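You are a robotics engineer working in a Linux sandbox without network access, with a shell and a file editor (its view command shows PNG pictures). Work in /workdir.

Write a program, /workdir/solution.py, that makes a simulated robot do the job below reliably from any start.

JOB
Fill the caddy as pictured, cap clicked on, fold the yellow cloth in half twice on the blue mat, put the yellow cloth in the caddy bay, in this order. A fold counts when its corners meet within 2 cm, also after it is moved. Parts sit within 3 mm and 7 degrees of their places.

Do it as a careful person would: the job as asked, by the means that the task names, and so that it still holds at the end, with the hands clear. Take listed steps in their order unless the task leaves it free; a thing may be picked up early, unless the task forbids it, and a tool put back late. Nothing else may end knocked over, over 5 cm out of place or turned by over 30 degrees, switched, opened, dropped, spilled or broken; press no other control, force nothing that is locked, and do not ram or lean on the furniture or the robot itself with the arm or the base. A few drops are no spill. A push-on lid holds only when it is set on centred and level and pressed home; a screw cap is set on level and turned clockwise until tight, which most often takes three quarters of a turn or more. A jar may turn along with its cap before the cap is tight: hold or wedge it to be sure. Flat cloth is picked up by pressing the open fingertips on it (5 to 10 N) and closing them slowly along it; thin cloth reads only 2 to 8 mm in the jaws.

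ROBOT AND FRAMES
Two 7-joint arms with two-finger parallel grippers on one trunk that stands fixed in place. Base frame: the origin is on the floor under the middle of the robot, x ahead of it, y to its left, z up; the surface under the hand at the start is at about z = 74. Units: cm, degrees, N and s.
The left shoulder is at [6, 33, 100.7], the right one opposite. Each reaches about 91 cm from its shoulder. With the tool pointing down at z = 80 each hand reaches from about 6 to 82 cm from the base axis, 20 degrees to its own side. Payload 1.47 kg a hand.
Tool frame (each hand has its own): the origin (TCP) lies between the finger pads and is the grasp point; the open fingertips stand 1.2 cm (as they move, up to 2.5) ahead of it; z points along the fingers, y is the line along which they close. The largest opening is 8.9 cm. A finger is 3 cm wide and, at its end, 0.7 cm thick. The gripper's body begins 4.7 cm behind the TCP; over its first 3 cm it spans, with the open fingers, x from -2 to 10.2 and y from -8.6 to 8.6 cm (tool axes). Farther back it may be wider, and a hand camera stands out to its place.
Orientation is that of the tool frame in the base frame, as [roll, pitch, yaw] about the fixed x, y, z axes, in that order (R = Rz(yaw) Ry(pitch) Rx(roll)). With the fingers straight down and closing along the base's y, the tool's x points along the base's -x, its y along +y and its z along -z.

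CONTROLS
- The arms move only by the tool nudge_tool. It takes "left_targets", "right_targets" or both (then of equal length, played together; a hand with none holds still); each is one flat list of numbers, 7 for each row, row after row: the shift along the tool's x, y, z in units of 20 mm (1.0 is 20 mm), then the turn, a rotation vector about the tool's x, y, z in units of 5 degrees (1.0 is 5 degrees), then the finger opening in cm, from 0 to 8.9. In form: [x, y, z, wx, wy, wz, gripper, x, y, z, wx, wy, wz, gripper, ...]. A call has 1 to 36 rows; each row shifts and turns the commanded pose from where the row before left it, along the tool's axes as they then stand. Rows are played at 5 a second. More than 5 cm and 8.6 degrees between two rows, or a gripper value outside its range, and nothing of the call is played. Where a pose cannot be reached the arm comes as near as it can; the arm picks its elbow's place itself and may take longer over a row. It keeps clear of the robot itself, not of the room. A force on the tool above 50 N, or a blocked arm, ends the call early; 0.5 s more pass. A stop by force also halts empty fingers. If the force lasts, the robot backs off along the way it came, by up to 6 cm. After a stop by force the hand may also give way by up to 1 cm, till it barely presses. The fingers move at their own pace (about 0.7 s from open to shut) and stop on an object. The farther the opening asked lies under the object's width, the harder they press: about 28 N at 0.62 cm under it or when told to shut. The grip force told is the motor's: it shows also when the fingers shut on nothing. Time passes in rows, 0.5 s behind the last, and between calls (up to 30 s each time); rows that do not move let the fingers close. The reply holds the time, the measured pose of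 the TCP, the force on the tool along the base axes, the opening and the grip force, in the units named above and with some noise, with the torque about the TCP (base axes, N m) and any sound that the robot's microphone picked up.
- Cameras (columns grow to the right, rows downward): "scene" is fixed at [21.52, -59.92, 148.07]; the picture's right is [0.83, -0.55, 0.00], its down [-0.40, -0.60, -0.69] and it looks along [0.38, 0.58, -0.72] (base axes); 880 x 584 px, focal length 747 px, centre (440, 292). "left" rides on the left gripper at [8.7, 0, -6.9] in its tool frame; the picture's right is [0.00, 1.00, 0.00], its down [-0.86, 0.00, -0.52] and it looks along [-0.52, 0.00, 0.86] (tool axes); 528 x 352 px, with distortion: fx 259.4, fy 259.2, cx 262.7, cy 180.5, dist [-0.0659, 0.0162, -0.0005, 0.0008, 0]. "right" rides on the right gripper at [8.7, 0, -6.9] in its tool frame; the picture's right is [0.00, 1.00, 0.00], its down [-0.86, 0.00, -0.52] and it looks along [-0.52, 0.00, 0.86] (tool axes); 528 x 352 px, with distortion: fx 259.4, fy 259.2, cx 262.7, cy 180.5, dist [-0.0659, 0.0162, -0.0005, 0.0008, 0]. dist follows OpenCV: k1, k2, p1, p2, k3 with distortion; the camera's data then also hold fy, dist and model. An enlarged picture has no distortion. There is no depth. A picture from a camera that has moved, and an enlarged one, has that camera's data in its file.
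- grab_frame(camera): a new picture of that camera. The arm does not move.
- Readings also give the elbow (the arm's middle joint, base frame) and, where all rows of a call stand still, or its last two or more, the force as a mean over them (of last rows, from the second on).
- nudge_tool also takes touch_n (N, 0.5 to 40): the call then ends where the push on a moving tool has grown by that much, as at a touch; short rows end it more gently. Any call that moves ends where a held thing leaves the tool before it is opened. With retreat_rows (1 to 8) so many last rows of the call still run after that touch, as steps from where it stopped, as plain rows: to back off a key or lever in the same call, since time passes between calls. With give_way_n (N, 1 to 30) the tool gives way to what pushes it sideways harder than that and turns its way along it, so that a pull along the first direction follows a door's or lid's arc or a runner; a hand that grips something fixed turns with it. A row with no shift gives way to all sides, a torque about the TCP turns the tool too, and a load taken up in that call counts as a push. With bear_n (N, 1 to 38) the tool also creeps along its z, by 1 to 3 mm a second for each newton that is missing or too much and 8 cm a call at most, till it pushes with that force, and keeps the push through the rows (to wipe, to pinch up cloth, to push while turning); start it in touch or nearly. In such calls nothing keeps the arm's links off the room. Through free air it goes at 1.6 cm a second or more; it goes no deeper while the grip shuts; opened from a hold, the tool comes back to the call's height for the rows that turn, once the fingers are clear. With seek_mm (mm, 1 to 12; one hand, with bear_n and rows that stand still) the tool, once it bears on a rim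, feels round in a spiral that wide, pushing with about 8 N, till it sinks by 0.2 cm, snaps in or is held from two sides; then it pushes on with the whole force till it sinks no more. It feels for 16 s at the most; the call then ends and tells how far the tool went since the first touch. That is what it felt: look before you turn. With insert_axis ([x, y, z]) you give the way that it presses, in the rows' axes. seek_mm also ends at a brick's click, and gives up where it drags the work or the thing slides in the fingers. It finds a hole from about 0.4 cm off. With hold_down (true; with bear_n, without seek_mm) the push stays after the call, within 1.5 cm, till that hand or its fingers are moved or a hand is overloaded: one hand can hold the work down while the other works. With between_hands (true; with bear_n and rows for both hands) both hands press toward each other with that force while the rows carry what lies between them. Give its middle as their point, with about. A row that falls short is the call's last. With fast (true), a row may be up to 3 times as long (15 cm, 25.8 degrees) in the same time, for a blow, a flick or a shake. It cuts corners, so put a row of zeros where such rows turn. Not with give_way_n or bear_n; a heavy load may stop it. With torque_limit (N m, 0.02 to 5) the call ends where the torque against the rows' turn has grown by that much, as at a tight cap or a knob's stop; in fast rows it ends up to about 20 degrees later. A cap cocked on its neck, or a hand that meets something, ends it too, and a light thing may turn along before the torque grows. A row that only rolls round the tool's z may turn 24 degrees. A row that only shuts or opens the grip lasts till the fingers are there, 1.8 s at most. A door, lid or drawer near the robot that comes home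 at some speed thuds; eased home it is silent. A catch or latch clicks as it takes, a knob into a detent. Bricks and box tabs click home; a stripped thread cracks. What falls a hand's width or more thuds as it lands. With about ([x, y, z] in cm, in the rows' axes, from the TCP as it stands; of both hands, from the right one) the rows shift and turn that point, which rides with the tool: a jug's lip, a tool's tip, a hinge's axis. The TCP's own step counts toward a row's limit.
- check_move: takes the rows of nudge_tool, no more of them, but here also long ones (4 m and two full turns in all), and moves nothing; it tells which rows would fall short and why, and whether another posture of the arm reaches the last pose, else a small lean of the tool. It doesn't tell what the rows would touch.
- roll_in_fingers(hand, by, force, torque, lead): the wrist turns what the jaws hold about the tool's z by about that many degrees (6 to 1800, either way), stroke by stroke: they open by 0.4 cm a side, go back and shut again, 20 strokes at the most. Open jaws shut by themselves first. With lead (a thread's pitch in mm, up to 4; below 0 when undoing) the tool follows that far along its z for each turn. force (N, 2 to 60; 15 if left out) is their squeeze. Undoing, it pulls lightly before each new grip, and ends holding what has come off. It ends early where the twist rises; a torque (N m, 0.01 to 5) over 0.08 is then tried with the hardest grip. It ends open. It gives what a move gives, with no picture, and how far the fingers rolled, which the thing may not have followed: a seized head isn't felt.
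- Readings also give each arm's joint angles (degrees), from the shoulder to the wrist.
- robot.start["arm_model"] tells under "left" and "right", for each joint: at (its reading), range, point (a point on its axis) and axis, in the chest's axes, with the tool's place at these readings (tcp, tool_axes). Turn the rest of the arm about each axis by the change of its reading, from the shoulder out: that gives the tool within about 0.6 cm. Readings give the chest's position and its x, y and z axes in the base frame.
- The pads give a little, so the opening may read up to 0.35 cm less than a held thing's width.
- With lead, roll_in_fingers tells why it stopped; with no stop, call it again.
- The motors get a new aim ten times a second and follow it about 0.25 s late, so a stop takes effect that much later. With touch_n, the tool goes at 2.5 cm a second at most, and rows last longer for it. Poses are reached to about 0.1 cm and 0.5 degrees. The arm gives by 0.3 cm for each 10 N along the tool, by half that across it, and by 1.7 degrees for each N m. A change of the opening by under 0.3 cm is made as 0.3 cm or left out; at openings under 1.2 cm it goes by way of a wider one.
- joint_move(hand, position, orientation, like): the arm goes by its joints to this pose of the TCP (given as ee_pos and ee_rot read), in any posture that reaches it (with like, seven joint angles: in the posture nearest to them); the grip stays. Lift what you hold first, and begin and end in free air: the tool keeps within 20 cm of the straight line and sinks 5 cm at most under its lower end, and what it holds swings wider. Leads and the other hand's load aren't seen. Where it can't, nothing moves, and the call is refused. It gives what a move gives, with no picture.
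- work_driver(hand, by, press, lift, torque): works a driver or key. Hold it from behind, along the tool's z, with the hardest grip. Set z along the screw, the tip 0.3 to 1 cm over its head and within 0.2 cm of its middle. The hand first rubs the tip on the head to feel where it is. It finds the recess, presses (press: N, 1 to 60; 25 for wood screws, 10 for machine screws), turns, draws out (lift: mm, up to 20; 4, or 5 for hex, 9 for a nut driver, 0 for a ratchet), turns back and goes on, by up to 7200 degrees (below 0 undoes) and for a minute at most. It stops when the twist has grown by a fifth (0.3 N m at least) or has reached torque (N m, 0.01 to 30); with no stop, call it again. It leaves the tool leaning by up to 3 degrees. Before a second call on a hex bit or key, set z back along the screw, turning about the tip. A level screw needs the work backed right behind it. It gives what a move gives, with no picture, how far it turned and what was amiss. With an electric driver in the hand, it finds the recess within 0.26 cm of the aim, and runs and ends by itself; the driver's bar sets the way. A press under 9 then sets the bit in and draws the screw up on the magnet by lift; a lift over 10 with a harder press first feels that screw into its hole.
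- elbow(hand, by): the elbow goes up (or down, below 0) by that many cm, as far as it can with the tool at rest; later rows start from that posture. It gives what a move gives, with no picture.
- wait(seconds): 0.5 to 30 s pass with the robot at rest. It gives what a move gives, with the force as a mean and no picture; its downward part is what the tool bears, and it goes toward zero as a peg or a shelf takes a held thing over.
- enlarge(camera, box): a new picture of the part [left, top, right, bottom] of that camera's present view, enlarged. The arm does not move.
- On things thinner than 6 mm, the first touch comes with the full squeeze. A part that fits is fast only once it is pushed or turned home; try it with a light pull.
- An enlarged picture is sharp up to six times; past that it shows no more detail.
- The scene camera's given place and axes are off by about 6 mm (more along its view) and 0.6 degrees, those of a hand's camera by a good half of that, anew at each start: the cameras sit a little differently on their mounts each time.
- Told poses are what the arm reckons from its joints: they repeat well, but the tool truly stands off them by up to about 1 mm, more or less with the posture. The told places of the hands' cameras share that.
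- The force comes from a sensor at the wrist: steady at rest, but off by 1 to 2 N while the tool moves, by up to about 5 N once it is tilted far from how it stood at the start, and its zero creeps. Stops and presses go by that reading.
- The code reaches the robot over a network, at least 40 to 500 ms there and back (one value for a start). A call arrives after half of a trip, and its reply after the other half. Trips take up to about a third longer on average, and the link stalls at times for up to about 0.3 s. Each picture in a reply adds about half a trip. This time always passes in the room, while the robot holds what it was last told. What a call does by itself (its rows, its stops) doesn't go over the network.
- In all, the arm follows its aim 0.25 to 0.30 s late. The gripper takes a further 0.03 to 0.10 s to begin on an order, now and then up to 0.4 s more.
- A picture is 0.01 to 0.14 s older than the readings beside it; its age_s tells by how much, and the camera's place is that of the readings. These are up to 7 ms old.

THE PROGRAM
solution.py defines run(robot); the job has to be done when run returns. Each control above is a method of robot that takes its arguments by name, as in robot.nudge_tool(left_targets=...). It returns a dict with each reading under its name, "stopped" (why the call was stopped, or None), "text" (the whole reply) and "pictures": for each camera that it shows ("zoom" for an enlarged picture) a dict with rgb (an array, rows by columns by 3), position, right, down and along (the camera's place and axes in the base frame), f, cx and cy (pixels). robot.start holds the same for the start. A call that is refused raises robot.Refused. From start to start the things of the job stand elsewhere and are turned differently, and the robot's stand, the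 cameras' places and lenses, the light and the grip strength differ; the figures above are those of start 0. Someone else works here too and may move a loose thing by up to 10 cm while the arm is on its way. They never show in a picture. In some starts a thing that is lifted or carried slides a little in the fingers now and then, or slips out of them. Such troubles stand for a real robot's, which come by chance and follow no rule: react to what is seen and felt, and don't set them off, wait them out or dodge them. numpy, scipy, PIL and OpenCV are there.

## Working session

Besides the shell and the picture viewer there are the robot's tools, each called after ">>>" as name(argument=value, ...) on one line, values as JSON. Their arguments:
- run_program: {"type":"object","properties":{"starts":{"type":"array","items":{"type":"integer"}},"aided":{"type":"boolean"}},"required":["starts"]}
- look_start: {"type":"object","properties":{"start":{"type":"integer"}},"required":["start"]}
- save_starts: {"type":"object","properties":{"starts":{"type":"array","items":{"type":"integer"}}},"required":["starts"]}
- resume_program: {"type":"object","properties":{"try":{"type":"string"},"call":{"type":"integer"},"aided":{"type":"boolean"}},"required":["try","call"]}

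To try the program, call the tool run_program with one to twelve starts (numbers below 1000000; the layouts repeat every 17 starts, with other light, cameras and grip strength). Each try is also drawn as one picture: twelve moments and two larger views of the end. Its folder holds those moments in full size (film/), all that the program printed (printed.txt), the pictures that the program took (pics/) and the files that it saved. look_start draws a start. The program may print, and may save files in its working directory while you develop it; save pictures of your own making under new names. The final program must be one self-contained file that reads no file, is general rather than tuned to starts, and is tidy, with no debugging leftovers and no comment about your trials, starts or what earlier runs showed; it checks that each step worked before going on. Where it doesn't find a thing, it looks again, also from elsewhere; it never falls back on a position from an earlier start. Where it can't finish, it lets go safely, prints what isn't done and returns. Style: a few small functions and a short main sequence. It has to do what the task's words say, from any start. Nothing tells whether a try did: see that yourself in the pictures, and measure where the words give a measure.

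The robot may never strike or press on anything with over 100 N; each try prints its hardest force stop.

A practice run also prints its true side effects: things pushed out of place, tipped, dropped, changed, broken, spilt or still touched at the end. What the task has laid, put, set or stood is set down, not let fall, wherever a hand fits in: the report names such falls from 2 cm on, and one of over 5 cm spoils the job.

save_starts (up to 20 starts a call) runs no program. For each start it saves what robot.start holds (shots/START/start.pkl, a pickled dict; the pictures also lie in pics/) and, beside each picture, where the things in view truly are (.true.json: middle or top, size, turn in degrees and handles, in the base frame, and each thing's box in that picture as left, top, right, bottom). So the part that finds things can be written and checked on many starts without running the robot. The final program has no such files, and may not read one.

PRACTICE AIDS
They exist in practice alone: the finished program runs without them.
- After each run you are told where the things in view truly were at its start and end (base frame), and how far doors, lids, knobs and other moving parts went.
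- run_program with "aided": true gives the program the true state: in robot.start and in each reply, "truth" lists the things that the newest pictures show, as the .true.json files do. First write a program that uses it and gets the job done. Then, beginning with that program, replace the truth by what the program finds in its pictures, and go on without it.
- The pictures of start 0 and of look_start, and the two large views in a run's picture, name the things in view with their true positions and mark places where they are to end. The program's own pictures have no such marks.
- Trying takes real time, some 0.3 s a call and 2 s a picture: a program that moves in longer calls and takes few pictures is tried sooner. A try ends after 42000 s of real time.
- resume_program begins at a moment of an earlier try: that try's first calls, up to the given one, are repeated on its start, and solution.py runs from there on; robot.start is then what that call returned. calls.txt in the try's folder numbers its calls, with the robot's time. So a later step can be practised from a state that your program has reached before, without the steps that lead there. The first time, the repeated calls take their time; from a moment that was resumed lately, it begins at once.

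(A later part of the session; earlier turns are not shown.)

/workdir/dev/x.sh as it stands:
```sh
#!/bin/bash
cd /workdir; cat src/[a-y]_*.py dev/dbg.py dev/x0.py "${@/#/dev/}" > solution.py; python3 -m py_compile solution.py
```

```bash
cd /workdir; cat src/d_cloth.py
```

```text
# ---------------------------------------------------------------- spreading and folding the cloth

SIDE, LAYER = 29.5, 0.13
Pinch = namedtuple("Pinch", "spot yaw lean")
Grip = namedtuple("Grip", "y yaw splay")
OVERHANG, FLAP = 2.4, 1.7


def see_cloth(bench, near, hand="right", z=MAT_TOP + 0.1, distance=46):
    """The cloth's outline, from a picture that has it in the middle; looks elsewhere if it isn't near."""
    arms = bench.arms
    arms.park("left" if hand == "right" else "right")
    for elsewhere in ((0, 18), (0, -8), (-5, -25), (5, 25)):
        shot = arms.look_at(hand, near, distance)
        cloth = Cloth(shot, near, z)
        print("  SEE", cloth.middle, "area %.0f w %.2f d %.2f full %.3f turn %.1f" % (cloth.area, cloth.width, cloth.depth, cloth.fullness, angle(cloth.ahead)), own(arms), arms.reply["time"], time.strftime("%H:%M"))
        if cloth.area > 80 and length(cloth.middle - near) < 9:
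            return cloth
        near = cloth.middle if cloth.area > 20 else bench.mat + elsewhere
    raise Stuck("the cloth was not found")


def work_place(bench):
    """The near right corner of the square in which the cloth is spread: in reach, and clear of the caddy."""
    near = max(bench.mat[0] - 19, 32)
    x, y, z = bench.obstacles().T
    beside = (x < near + 30) & (z > TABLE + 1) & (y < bench.mat[1]) & (x < bench.mat[0] + 18)
    room = np.where(x > near + 21, 2.5, np.where(z > TABLE + 5, 6.5, 3))
    return np.array([near, np.max(y + room, where=beside, initial=max(bench.mat[1] - 17.5, -8))])


def pinch_at(hand, spot, yaw, lean=UPRIGHT):
    """A pinch that is in reach; it leans only along its ridge, so that both fingertips bear alike."""
    return Pinch(spot, yaw, lean_to_reach(hand, at(spot, MAT_TOP + 5), heading(yaw), lean))


def press_on_cloth(arms, pinches, opening=4, force=7, height=LAYER):
    """Sets the open fingertips of each hand on the cloth and presses; leaning ones bear with a corner."""
    ways = {}
    for hand in set(HANDS) - set(pinches):
        arms.park(hand)
    for hand, (spot, yaw, lean) in pinches.items():
        axes = tool_axes(yaw, lean)
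        middle = spot + unit(lean) * min(length(lean) / 8, 1)
        point = at(middle, MAT_TOP + height + 0.1 + 1.5 * abs(axes[2, 0])) - axes[:, 2] * fingertip(opening - 1)
        ways[hand] = [dict(p=point + (0, 0, 8), yaw=yaw, lean=lean, grip=opening),
                      dict(p=point + (0, 0, 0.9)), dict(p=point)]
    arms.move(ways)
    arms.move({hand: [{}] * 4 for hand in pinches}, bear_n=force)


def check_hold(arms, hands, layers=2):
    if min(arms.width(hand) for hand in hands) < (layers - 1) * LAYER:
        raise Upset("the cloth is not in the fingers")


def pinch_up(arms, pinches):
    """Pinches a ridge of cloth with each hand and lifts it a little."""
    press_on_cloth(arms, pinches)
    arms.move({hand: [dict(grip=0)] for hand in pinches})
    print("  pinched", W(arms, pinches), [arms.state(hand)[3:6] for hand in pinches], own(arms))
    arms.move({hand: [dict(z=arms.position(hand)[2] + 1.5), {}] for hand in pinches}, step=1)
    print("  freed", W(arms, pinches))
    check_hold(arms, pinches)


def release(arms, shift):
    arms.move({hand: [dict(grip=2), dict(p=arms.position(hand) + at(shift, 1), grip=4), arms.above(hand, TABLE + 10)]
               for hand in HANDS}, step=3)


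def carry_between(arms, middle, span, stops, yaws=(90, 90), **options):
    """Takes both hands, span apart, through stops: how far ahead of the middle, how high and how turned."""
    ways = {}
    for hand, side, yaw in zip(HANDS, (0.5, -0.5), yaws):
        ways[hand] = []
        for x, z, turn in stops:
            point = placed([x, side * span, TABLE + z], np.r_[middle, turn])
            lean = lean_to_reach(hand, point, None if turn else AHEAD)
            ways[hand].append(dict(p=point - at(lean, 0) * 0.045, yaw=yaw + turn, lean=lean))
    arms.move(ways, **options)
    check_hold(arms, HANDS)


def lift_both(arms, height):
    arms.move({hand: [arms.above(hand, arms.position(hand)[2] + height)] for hand in HANDS}, step=2.5)


def drag_corner(bench, cloth):
    """Slides the heap's nearest free corner over the mat, which draws an edge out of the heap."""
    spot, along = cloth.grip_at(cloth.corner(-135), 1)
    spot = spot - along * PARAM.get("dragshift", 0.6)
    print("DRAG", spot, angle(along), work_place(bench))
    press_on_cloth(bench.arms, {"left": pinch_at("left", spot, angle(along))})
    bench.arms.go("left", dict(xy=work_place(bench) + (4, 3.5), yaw=25, lean=UPRIGHT), step=2.5, bear_n=6)
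    bench.arms.rise("left")


def corner_pinch(hand, cloth, corner, way, toward_left):
    """A pinch along the edge that leaves this corner, or, if that is out of reach, along the corner's other edge."""
    spot, along = cloth.grip_at(corner, way)
    pinch = pinch_at(hand, spot, angle(along * toward_left))
    spot, along = cloth.grip_at(corner, -way)
    other = pinch_at(hand, spot, pinch.yaw - 90 + (angle(along) - pinch.yaw) % 180 - 90)
    return (other, 0) if length(pinch.lean) > max(length(other.lean), 12) else (pinch, 90)


def spread(bench, cloth, facing_degrees):
    """Lifts the cloth by the edge that faces this way, pulls that taut and lays it out away from the robot."""
    arms, middle = bench.arms, work_place(bench) + (0, SIDE / 2)
    right, left = sorted(((cloth.corner(facing_degrees - way * 45), way) for way in (1, -1)), key=lambda end: cloth.ring[end[0]] @ (0.6, 1))
    pinches, yaws = zip(corner_pinch("left", cloth, *left, -1), corner_pinch("right", cloth, *right, 1))
    span = length(pinches[0].spot - pinches[1].spot)
    print("SPREAD", facing_degrees, pinches, yaws, span)
    pinch_up(arms, dict(zip(HANDS, pinches)))
    lift_both(arms, 5)
    carry_between(arms, middle, min(span, 25), [(3, 31, 0)], yaws, step=3.5)
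    carry_between(arms, middle, SIDE, [(3, 31, 0)], yaws, step=0.4, touch_n=1.5)
    span = arms.position("left")[1] - arms.position("right")[1] - 0.8
    print("  taut", span, own(arms))
    carry_between(arms, middle, min(span, SIDE - 2), [(-3, 28.5, 0), (20, 13, 0), (24.5, 3.8, 0)], yaws, step=2.5)
    release(arms, AHEAD)


def fold_once(bench, cloth):
    """Pinches up the middles of both side edges, so that the halves hang together, and lays them down to the left."""
    arms, pinches = bench.arms, {}
    for hand, way in zip(HANDS, (-1, 1)):
        corner = cloth.corner(angle(cloth.ahead) - way * 135)
        forward = unit(cloth.walk(corner, way * SIDE / 2) - cloth.walk(corner, way * 1))
        spot = cloth.ring[corner] + forward * (SIDE / 2 - 0.45) + way * across(forward) * 1.5
        pinches[hand] = pinch_at(hand, spot, angle(across(forward)))
    print("FOLD1", pinches)
    arms.park("right")
    pinch_up(arms, pinches)
    span = length(arms.position("left") - arms.position("right")) + 0.6
    middle = np.array([bench.edge + 1.8 + SIDE / 2, max(work_place(bench)[1], 0) + SIDE / 2 + 1])
    lift_both(arms, 12.5)
    carry_between(arms, middle, span, [(3, 19, turn) for turn in range(0, -91, -15)], step=2.5)
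    carry_between(arms, middle, span, [(17.5, 17.5, -90), (17.5, 17, -90)], step=2)
    print("  hangs", own(arms), arms.reply["left_joint angles"], arms.reply["right_joint angles"])
    carry_between(arms, middle, span, [(16.5, 16.2, -90), (13, 15.0, -90)], step=1.5)
    print("  brush", own(arms))
    carry_between(arms, middle, span, [(9, 12.5, -90), (4, 8, -90), (0, 3.4, -90)], step=2)
    print("  laid", W(arms), [arms.state(hand)[:6] for hand in HANDS], own(arms))
    release(arms, 0.8 * LEFT)


def slide(arms, cloth, layers, *stops):
    """Presses on the folded cloth and slides it through stops: where its middle goes and how far it has turned."""
    force = PARAM.get("slide", 4)
    press_on_cloth(arms, {"left": pinch_at("left", cloth.middle, angle(cloth.ahead) + 90)}, 6.5, force, layers * LAYER)
    offset = arms.state("left")[:2] - cloth.middle
    print("SLIDE", cloth.middle, stops, arms.state("left")[:6], own(arms))
    arms.go("left", *[dict(xy=middle + offset, yaw=90 + turn) for middle, turn in stops], {}, step=1, bear_n=force)
    arms.rise("left")


def slide_to_edge(bench, cloth, layers, y):
    """Slides the cloth till its near end hangs out over the table's edge."""
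    near = cloth.side(-AHEAD)[0]
    slide(bench.arms, cloth, layers, (np.array([bench.edge - OVERHANG - 0.3 + length(cloth.middle - near), y]), 0))


def by_fingertip(point, yaw, splay, tilt, opening=0):
    """The waypoint that brings the lower fingertip to this point; the hand leans by splay to the left, then by tilt ahead."""
    axes = tool_axes(0, AHEAD * tilt) @ tool_axes(0, UPRIGHT).T @ tool_axes(yaw, LEFT * splay)
    upward = axes[:, 1] * np.sign(axes[2, 1])
    yaw, lean = attitude(axes)
    return dict(p=point + upward * opening / 2 - axes[:, 2] * fingertip(opening), yaw=yaw, lean=lean, grip=opening)


def under_edge(edge, grip, tilt):
    """Waypoints that bring one finger down in front of the table and up under the cloth that hangs over its edge."""
    sine, cosine = heading(tilt)[::-1]
    opening = min(4.3 / sine, OPEN)
    deep = 1.1 - opening * sine
    under = min(min(2.2, (-1.2 - deep) / cosine) * sine - 1.9, -0.55)
    stops = [(-4, 9, opening), (-4, deep, opening), (under, deep, opening), (under, -0.7, opening)]
    stops += [(-0.4, 0.6, gap) for gap in np.linspace(opening, 1.8, 6)]
    return [by_fingertip(np.array([edge + x, grip.y, TABLE + z]), grip.yaw, grip.splay, tilt, gap) for x, z, gap in stops]


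def take_at_edge(bench, grips, layers):
    """Grips all layers of the cloth where it hangs over the table's edge, with the hands as flat as the robot's body allows."""
    arms = bench.arms
    for hand, grip in grips.items():
        arms.rise(hand)
        arms.go(hand, by_fingertip(np.array([bench.edge + 3, grip.y - grip.splay / 3, CARRY - 2]), grip.yaw, grip.splay, 10, 6))
    for tilt in range(45, 19, -5):
        ways = {hand: under_edge(bench.edge, grip, tilt) for hand, grip in grips.items()}
        if arms.can(ways):
            break
    print("EDGE", grips, tilt, own(arms))
    arms.move({hand: way[:2] for hand, way in ways.items()}, step=3)
    if PARAM.get("zoom"): arms.robot.grab_frame(camera=hand)
    arms.move({hand: [*way[2:], {}] for hand, way in ways.items()}, step=0.8)
    print("  under", [arms.force(hand) for hand in grips], own(arms))
    if PARAM.get("zoom"): arms.robot.grab_frame(camera=hand)
    arms.move({hand: [dict(grip=0)] for hand in grips})
    print("  gripped", W(arms, grips), own(arms))
    arms.move({hand: [dict(p=arms.position(hand) + (2, 0, 3)), {}] for hand in grips}, step=1.5)
    print("  freed", W(arms, grips), own(arms))
    if not PARAM.get("lax"): check_hold(arms, grips, layers)


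def slip_out(arms, hands, outward):
    """Opens the hands and draws their outer fingers out from under the cloth's edge."""
    arms.move({hand: [dict(p=arms.position(hand) + at(outward * 0.7, 0.25) * gap, grip=gap) for gap in (1.3, 1.8, 2.3)] + [{}]
               for hand in hands}, step=0.6)
    arms.move({hand: [arms.above(hand, TABLE + 12)] for hand in hands}, step=2.5)


def over_strip(grips, x, z, tilt):
    """The waypoints with the fingertips at this x and height, tilted at least so far ahead and in reach."""
    for tilt in range(tilt, 41):
        ways = {hand: by_fingertip(np.array([x, grip.y, TABLE + z]), grip.yaw, grip.splay, tilt) for hand, grip in grips.items()}
        if all(reaches(hand, way["p"] + (1, 0, 0), way["lean"]) for hand, way in ways.items()):
            break
    return ways


def fold_again(bench, cloth):
    """Slides the strip's near end out over the table's edge, takes it there and lays it on the far end."""
    arms, y = bench.arms, cloth.middle[1]
    slide_to_edge(bench, cloth, 2, y)
    if PARAM.get("zoom"): see_cloth(bench, np.array([bench.edge + 14, y]))
    hand = "left" if bench.edge > 37 else "right"
    grips = {hand: Grip(y - PARAM.get("off", 1.5), 90, 0)}
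    if PARAM.get("two"): grips = {"left": Grip(y + 5.7, 90, -9), "right": Grip(y - 5.7, -90, 9)}
    for other in HANDS:
        if other not in grips: arms.park(other)
    take_at_edge(bench, grips, 2)
    h = PARAM.get("h", 5)
    stops = [(4, 4, 20), (12, h, 0), (19, min(h, 6), -5), (cloth.depth - OVERHANG - FLAP - 2, 3, -10), (cloth.depth - OVERHANG - FLAP, 1.2, -20)]
    path = [over_strip(grips, bench.edge + x, z, tilt) for x, z, tilt in stops]
    for part in (path[:2], path[2:3], path[3:]):
        arms.move({hand: [ways[hand] for ways in part] for hand in grips}, step=1.5)
        print("  placed", W(arms, grips), [arms.state(hand)[:6] for hand in grips], own(arms))
        if PARAM.get("zoom"): arms.robot.grab_frame(camera=hand)
    slip_out(arms, grips, AHEAD)
    return np.array([bench.edge + 20, y])


def hang_at(point, yaw, inward, tilt=0):
    """The waypoint for the right hand's shut fingertips; they lean at least so far inward."""
    axis = inward if inward @ unit(point[:2] - SHOULDER["right"][:2]) > 0.5 else None
    lean = lean_to_reach("right", point + (0, 0, 2.4), axis, inward * tilt)
    return dict(p=point - tool_axes(yaw, lean)[:, 2] * fingertip(0), yaw=yaw, lean=lean)


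def turn_open_side(bench, cloth):
    """Turns the twice folded cloth on the mat so that its open side faces the robot."""
    middle = np.array([bench.edge + 12, cloth.middle[1] + 2])
    slide(bench.arms, cloth, 4, (middle, 0), (middle, -90))
    return middle


def lay_in_bay(bench, cloth):
    """Takes the twice folded cloth by its open near side, close to its corners, and draws it down into the bay."""
    arms, hanging, setback = bench.arms, SIDE / 2 - FLAP, PARAM.get("setback", 2.5)
    slide_to_edge(bench, cloth, 4, cloth.middle[1])
    y = cloth.middle[1] - setback
    arms.park("left")
    if PARAM.get("zoom"): see_cloth(bench, np.array([bench.edge + 9, y]), distance=34)
    take_at_edge(bench, {"right": Grip(y, 90, 0)}, 4)
    arms.go("right", *[hang_at(np.array([bench.edge + x, y, TABLE + z]), 90, AHEAD, tilt)
                       for x, z, tilt in ((4, 7, 25), (6, 12, 10), (7, hanging + 15, 0))], step=2)
    print("  hanging", W(arms, ["right"]), own(arms))
    bay = on_caddy([0, BAY, FLOOR], bench.caddy)
    outward = angle(bay - SHOULDER["right"])
    facing = min(bench.caddy[2] + np.array([0, 90, 180]), key=lambda facing: abs(wrap(facing - outward)))
    facing = outward + wrap(facing - outward)
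    yaw = min((facing - 90, facing + 90), key=lambda yaw: abs(yaw - outward - 20) + 60 * np.cos(np.radians(yaw - bench.caddy[2] - 90)))
    inward = heading(facing)

    def point(along, z):
        return bay + at(inward * along - heading(yaw) * setback, z)

    arms.go("right", hang_at(point(5.5, hanging + 14), yaw, inward), hang_at(point(5.5, hanging + 3), yaw, inward), {}, {}, step=3)
    print("  over", W(arms, ["right"]), arms.state("right")[:6], own(arms))
    if PARAM.get("zoom"): arms.robot.grab_frame(camera="right"); arms.robot.grab_frame(camera="scene")
    arms.go("right", hang_at(point(6.5, hanging + 0.5), yaw, inward), hang_at(point(7 - 0.75 * hanging, 0.6 * hanging), yaw, inward, 12),
            hang_at(point(7.4 - hanging, 1.4), yaw, inward, 22), step=1.5)
    print("  laid", W(arms, ["right"]), arms.state("right")[:6], own(arms))
    slip_out(arms, ["right"], -inward)


def let_cloth_go(arms):
    """After a mishap: lowers what the hands still hold and opens them."""
    for hand in HANDS:
        if 0.1 < arms.width(hand) < 1.5 and arms.position(hand)[2] > TABLE + 8:
            arms.move({hand: [dict(p=at(arms.position(hand)[:2] + (8, 0), TABLE + 6))] for hand in HANDS if arms.width(hand) < 1.5}, step=2.5)
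            break
    arms.move({hand: [dict(z=arms.position(hand)[2] + 0.5), dict(grip=4), arms.above(hand, TABLE + 12)] for hand in HANDS}, step=3)


def is_flat(cloth):
    return cloth.is_rectangle((28.6, 30.4), (24.6, 30.4), 0.96)


def is_strip(cloth):
    return cloth.is_rectangle((14.0, 15.6), (27.3, 30.8), 0.94)


def fold_cloth(bench):
    """Spreads the cloth on the mat and folds it twice, going by what each look shows."""
    cloth = see_cloth(bench, bench.mat + (0, 25), "left")
    drag_corner(bench, cloth)
    facing, folds, near = -60, 0, work_place(bench) + (11, SIDE / 2)
    for _ in range(PARAM.get("rounds", 7)):
        cloth = see_cloth(bench, near)
        try:
            if is_flat(cloth):
                fold_once(bench, cloth)
                return see_cloth(bench, np.array([bench.edge + 17.5, max(near[1] - 6, 8)]))
            else:
                spread(bench, cloth, 90 if facing == 180 and cloth.width < min(cloth.depth - 2, 25) else facing)
                folds, facing = 0, 180
        except Upset as upset:
            print("UPSET", upset)
            let_cloth_go(bench.arms)
    raise Stuck("the cloth is not folded")
```

```bash
cd /workdir; cat dev/dbg.py dev/x0.py dev/m1.py; echo ------; cat dev/v.py dev/m3.py; echo ------; cat dev/t_plan.py; nproc
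```

```text
import builtins, time
np.set_printoptions(precision=2, suppress=True, linewidth=250, legacy='1.25')
def print(*a,**k):
    with open('log.txt','a') as f: builtins.print(*a,file=f,**k)
_TRUTH={}
def _spy(robot):
    class R:
        start=robot.start; Refused=robot.Refused
        def __getattr__(s,n):
            def f(**k):
                r=getattr(robot,n)(**k)
                for t in r.get('truth') or []: _TRUTH[t['name']]=t
                if r.get('stopped') and 'as much as was asked' not in r['stopped']: print('   !!',r['time'],r['stopped'][:110])
                for l in r.get('text','').split('\n'):
                    if l.startswith('heard') or 'out of reach' in l or 'short' in l: print('   !!',r.get('time'),l[:150])
                return r
            return f
    for t in robot.start.get('truth') or []: _TRUTH[t['name']]=t
    return R()
def truth(arms,name):
    for n,t in _TRUTH.items():
        if name in n: return [t.get('centre') or t.get('top'),t.get('yaw'),t.get('tilt')]
def own(arms):
    t=_TRUTH.get('yellow cloth')
    if not t: return ''
    c=np.array(t['own_corners']); d=c[:,None]-c
    return '|'+' '.join('%.1f,%.1f,%.1f'%(p[0],p[1],p[2]-74) for p in c)+'| gap %.1f/%.1f'%(length(d[...,:2]).max(),length(d).max())
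PARAM={}
def C(): return np.array(_TRUTH['yellow cloth']['own_corners'])
def W(arms,hands=HANDS): return ' '.join('%s w%.2f f%.0f Fz%.0f'%(h[0],arms.width(h),arms.reply[h+'_finger_force'],arms.force(h)[2]) for h in hands)
def strip():
    "left end, right end of the free edge; unit left; unit ahead"
    c=C()[:,:2]; o=np.argsort(c[:,1]); r,l=c[o[:2]].mean(0),c[o[2:]].mean(0); e=unit(l-r); return l,r,e,-across(e)
def tipat(q,z,yaw,lean,w=3):
    axes=tool_axes(yaw,lean); return at(q,z+1.5*abs(axes[2,0]))-axes[:,2]*fingertip(w)
def stamp(arms,s=''): print('##',s,'sim',arms.reply['time'],time.strftime('%H:%M:%S'))
def zoom(arms,h,box=(174,190,354,310)): arms.robot.enlarge(camera=h,box=list(box))
def run(robot):
    arms=Arms(_spy(robot))
    try:
        bench=Bench(arms); print('MAT',bench.mat,truth(arms,'blue mat'),truth(arms,'white caddy'))
        for part in (*SOCKETED,CAP): put_in_caddy(bench,part)
        print('DONE')
    except (Stuck,Upset,robot.Refused) as e: print('END',repr(e))
------
VAR={k:dict(zoom=1,rounds=7,lax=1) for k in range(17)}
for k,off,h,sb in ((0,1.5,5,2.5),(1,0,5,1),(2,2.5,5,2.5),(3,1.5,7,2.5),(5,0,7,3.5),(7,2.5,7,1),(8,1.5,4,2.5),(9,1.5,5,3.5),(14,1.5,10,1),(16,1.5,5,2.5)): VAR[k].update(off=off,h=h,setback=sb)
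for k in (4,11): VAR[k].update(two=1,h=8)
MATS={(55,13,56,-10):0,(50,8,52,-12):1,(60,8,72,-27):2,(45,13,48,-19):3,(60,8,64,-29):4,(60,18,65,-13):5,(60,8,67,-20):6,(55,13,58,-24):7,(70,3,74,-17):8,(50,13,54,-9):9,(55,18,60,-13):10,(70,3,75,-28):11,(60,8,63,-15):12,(60,8,66,-17):13,(70,13,75,-18):14,(60,13,66,-15):15,(60,18,67,-6):16}
def layout(bench): return MATS[min(MATS,key=lambda k:length(np.array(k)-np.r_[bench.mat,bench.caddy[:2]]))]
def run(robot):
    arms=Arms(_spy(robot)); stamp(arms); bench=Bench(arms); k=layout(bench); PARAM.update(VAR.get(k,{})); print('LAYOUT',k,PARAM,'edge',bench.edge); bench.loose={}
    try:
        c=fold_cloth(bench)
        if not c.is_rectangle((13,17),(25,32),0.85): return
        near=fold_again(bench,c); c=see_cloth(bench,near,distance=34,z=MAT_TOP+0.4)
        if not c.is_rectangle((12,19),(12,18.5),0.7): return
        near=turn_open_side(bench,c); c=see_cloth(bench,near,distance=34,z=MAT_TOP+0.4)
        lay_in_bay(bench,c)
    except (Upset,Stuck) as e: print('END',e); let_cloth_go(arms); return
    see_cloth(bench,on_caddy([0,BAY,FLOOR],bench.caddy)[:2],distance=32,z=FLOOR+0.4)
------
import sys,os,json,glob,time; sys.path.insert(0,'/workdir/dev')
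import numpy as np
os.chdir('/workdir/tmp'); src=open('/workdir/solution.py').read().replace("with open('log.txt','a') as f: builtins.print(*a,file=f,**k)","global LAST; LAST=a")
g={}; exec(compile(src,'/workdir/solution.py','exec'),g)
def T(k):
    o={}
    for kk in (k,k+17):
      for f in glob.glob(f'/workdir/shots/{kk}/pics/*.true.json'):
        for t in json.load(open(f))['things']: o[t['name']]=t
    return o
for k in range(17):
    t=T(k); b=g['Bench'].__new__(g['Bench']); b.mat=np.array(t['blue mat']['top'][:2]); c=t['white caddy']; b.caddy=np.r_[c['centre'][:2],c['yaw'],0,0]; b.seated=[]; b.loose={}
    parts=(*g['SOCKETED'],g['CAP'])
    for p in parts:
        for n,o in t.items():
            if p.name in n: b.loose[p.name]=g['Sighting'](1,np.r_[o['centre'][:2],74],g['UP'])
    out=[]; t0=time.time()
    for p in parts:
        if p.name not in b.loose: out.append('?'); b.seated.append(p); continue
        try: g['plan_grasps'](b,p,g['seat_of'](p,b.caddy))
        except g['Stuck']: out.append('REACH'); continue
        _,_,pick,place,hold=g['LAST']; tl=np.linalg.norm(pick[1].lean)
        out.append('t%2.0f h%.1f %4.1f@%4.0f %4.1f@%4.0f'%(tl,hold,pick[0]+tl/100,pick[1].yaw,place[0]+tl/100,place[1].yaw)); b.seated.append(p)
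    print('%2d'%k,' | '.join(out),'%.0fs'%(time.time()-t0))
2
```

View /workdir/start0/pics/000_scene.png

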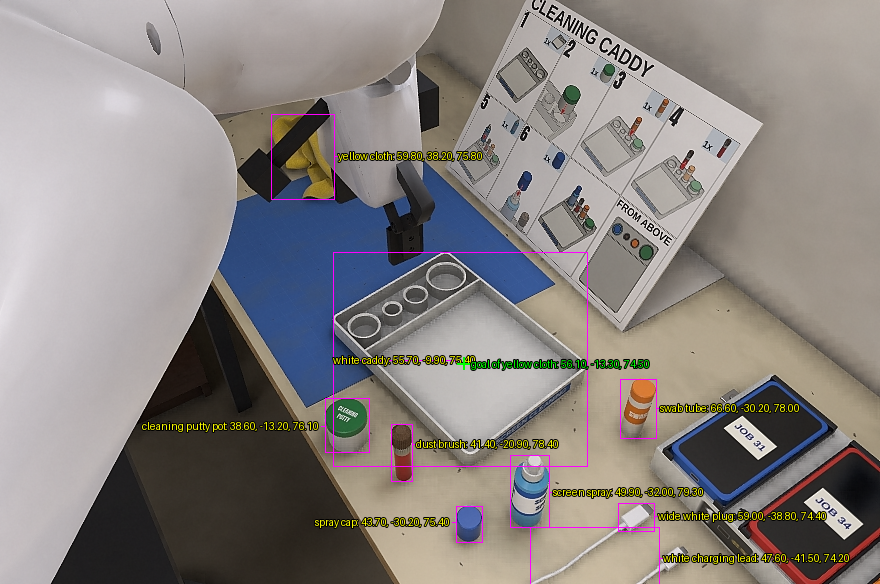

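```bash
cd /workdir; dev/x.sh m1.py; python3 dev/t_plan.py
```

```text
 0 t 0 h4.9  1.2@  61  0.5@  61 | t 0 h6.3  1.2@  53  1.1@  23 | t 0 h9.0  1.2@  49  1.1@   5 | t 0 h6.8  1.2@  31  1.1@  27 | t 0 h3.3  1.2@  34  1.1@  37 7s
 1 t 0 h4.9  1.1@  40  0.5@  47 | t 0 h8.0  1.2@  50  1.2@  44 | t 0 h9.0  1.2@  36  1.1@   3 | t 0 h6.8  1.2@  33  1.1@  11 | t 0 h3.3  1.0@ -48  1.2@  21 7s
 2 t 0 h4.9  1.0@ 154  0.5@  43 | t 0 h6.3  1.2@  67  1.1@  78 | t 0 h9.0  1.2@  52  1.1@  84 | t 0 h6.8  1.2@  27  1.1@  69 | t 0 h3.3  1.1@  69  1.1@  59 7s
 3 t 0 h4.9  0.7@  73  0.5@  38 | t 0 h6.3  1.2@  68  1.1@  74 | t 0 h9.0  1.2@  54  1.1@  88 | t 0 h6.8  1.2@  26  1.2@  72 | t 0 h3.3  1.2@  26  1.2@  62 7s
 4 t 0 h4.9  1.2@  49  0.5@  41 | t 0 h8.0  1.2@  37  1.2@  35 | t 0 h9.0  1.2@  49  1.1@  91 | t 0 h6.8  1.2@  20  1.1@  75 | t 0 h3.3  1.1@  89  1.1@  65 7s
 5 t10 h4.9  1.2@  60  0.4@ -39 | t15 h6.3  1.1@ -13  1.1@  55 | t30 h9.0  1.2@  45  1.1@  78 | t30 h8.4  1.2@  36  0.7@  71 | t20 h3.3  1.2@  54  1.2@  51 5s
 6 t 0 h4.9  1.2@  60  0.5@  33 | t 0 h6.3  1.2@  37  1.2@  24 | t 0 h9.0  1.2@  39  1.2@  14 | t10 h6.8  1.2@  24  1.1@  14 | t10 h3.3  1.2@  21  1.2@  34 6s
 7 t 0 h4.9  1.2@  62  0.5@  51 | t 0 h6.3  1.2@  50  1.1@  74 | t 0 h9.0  1.2@  48  1.1@  89 | t 0 h6.8  1.2@  71  1.1@  73 | t 0 h3.3  0.9@-102  1.1@  63 7s
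 8 t 0 h4.9  1.2@  45  0.5@  35 | t10 h6.3  1.2@  11  1.2@  35 | t15 h9.0  1.2@  34  1.2@  15 | t30 h8.4  1.2@  20  0.9@  15 | t30 h3.3  1.1@  -3  1.2@  35 4s
 9 t 0 h4.9  1.2@  68  0.5@  50 | t 0 h6.3  1.2@  70  1.1@   7 | t 0 h9.0  1.2@  59  1.1@  -4 | t 0 h6.8  1.2@  37  1.1@  14 | t 0 h3.3  1.1@   3  1.2@  24 8s
10 t 0 h4.9  1.2@  62  0.5@  42 | t 0 h6.3  1.1@  85  1.1@  76 | t 5 h9.0  1.2@  53  1.1@  79 | t10 h8.4  1.2@  35  1.2@  73 | t10 h3.3  1.2@  70  1.2@  53 5s
11 t45 h4.9  1.0@ -66  0.6@  39 | t30 h8.0  1.1@ -34  1.2@  23 | t40 h9.0  1.2@  31  0.3@  45 | t30 h8.4  1.2@  20 -0.2@   9 | t35 h3.3  1.2@  25  1.2@  29 4s
12 t20 h4.9  1.2@  55  0.5@  31 | t 5 h8.0  1.2@  23  1.2@  54 | t 5 h7.4  1.1@  81  1.1@ -14 | t 0 h6.8  1.2@  24  1.1@   9 | t 0 h3.3  1.2@  25  1.1@  19 6s
13 t 0 h4.9  1.1@  16  0.5@  36 | t 0 h6.3  1.2@  47  1.2@  16 | t 0 h9.0  1.2@  28  1.1@   6 | t 5 h6.8  1.2@  25  1.2@  16 | t15 h3.3  1.0@ -44  1.2@  36 6s
14 t30 h4.9  1.0@ -25  0.1@  16 | t35 h8.0  0.9@ -93  1.2@  30 | t40 h9.0  1.2@  42  0.2@  42 | t40 h8.4  1.2@  31 -0.2@   6 | t40 h3.3  1.2@  33  1.2@  36 4s
15 t15 h4.9  1.2@  63  0.5@  64 | t 0 h6.3  1.2@  44  1.1@  25 | t 0 h9.0  1.2@  44  1.1@  16 | t 0 h6.8  1.2@  36  1.1@  27 | t 0 h3.3  1.2@  30  1.2@  47 6s
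16 t30 h4.9  1.1@  14  0.6@  38 | t15 h8.0  1.2@  32  1.2@  50 | t10 h5.6  1.2@  56  0.8@   2 | t 0 h6.8  1.2@  35  1.1@  14 | t 0 h3.3  1.1@   6  1.1@  34 5s
```

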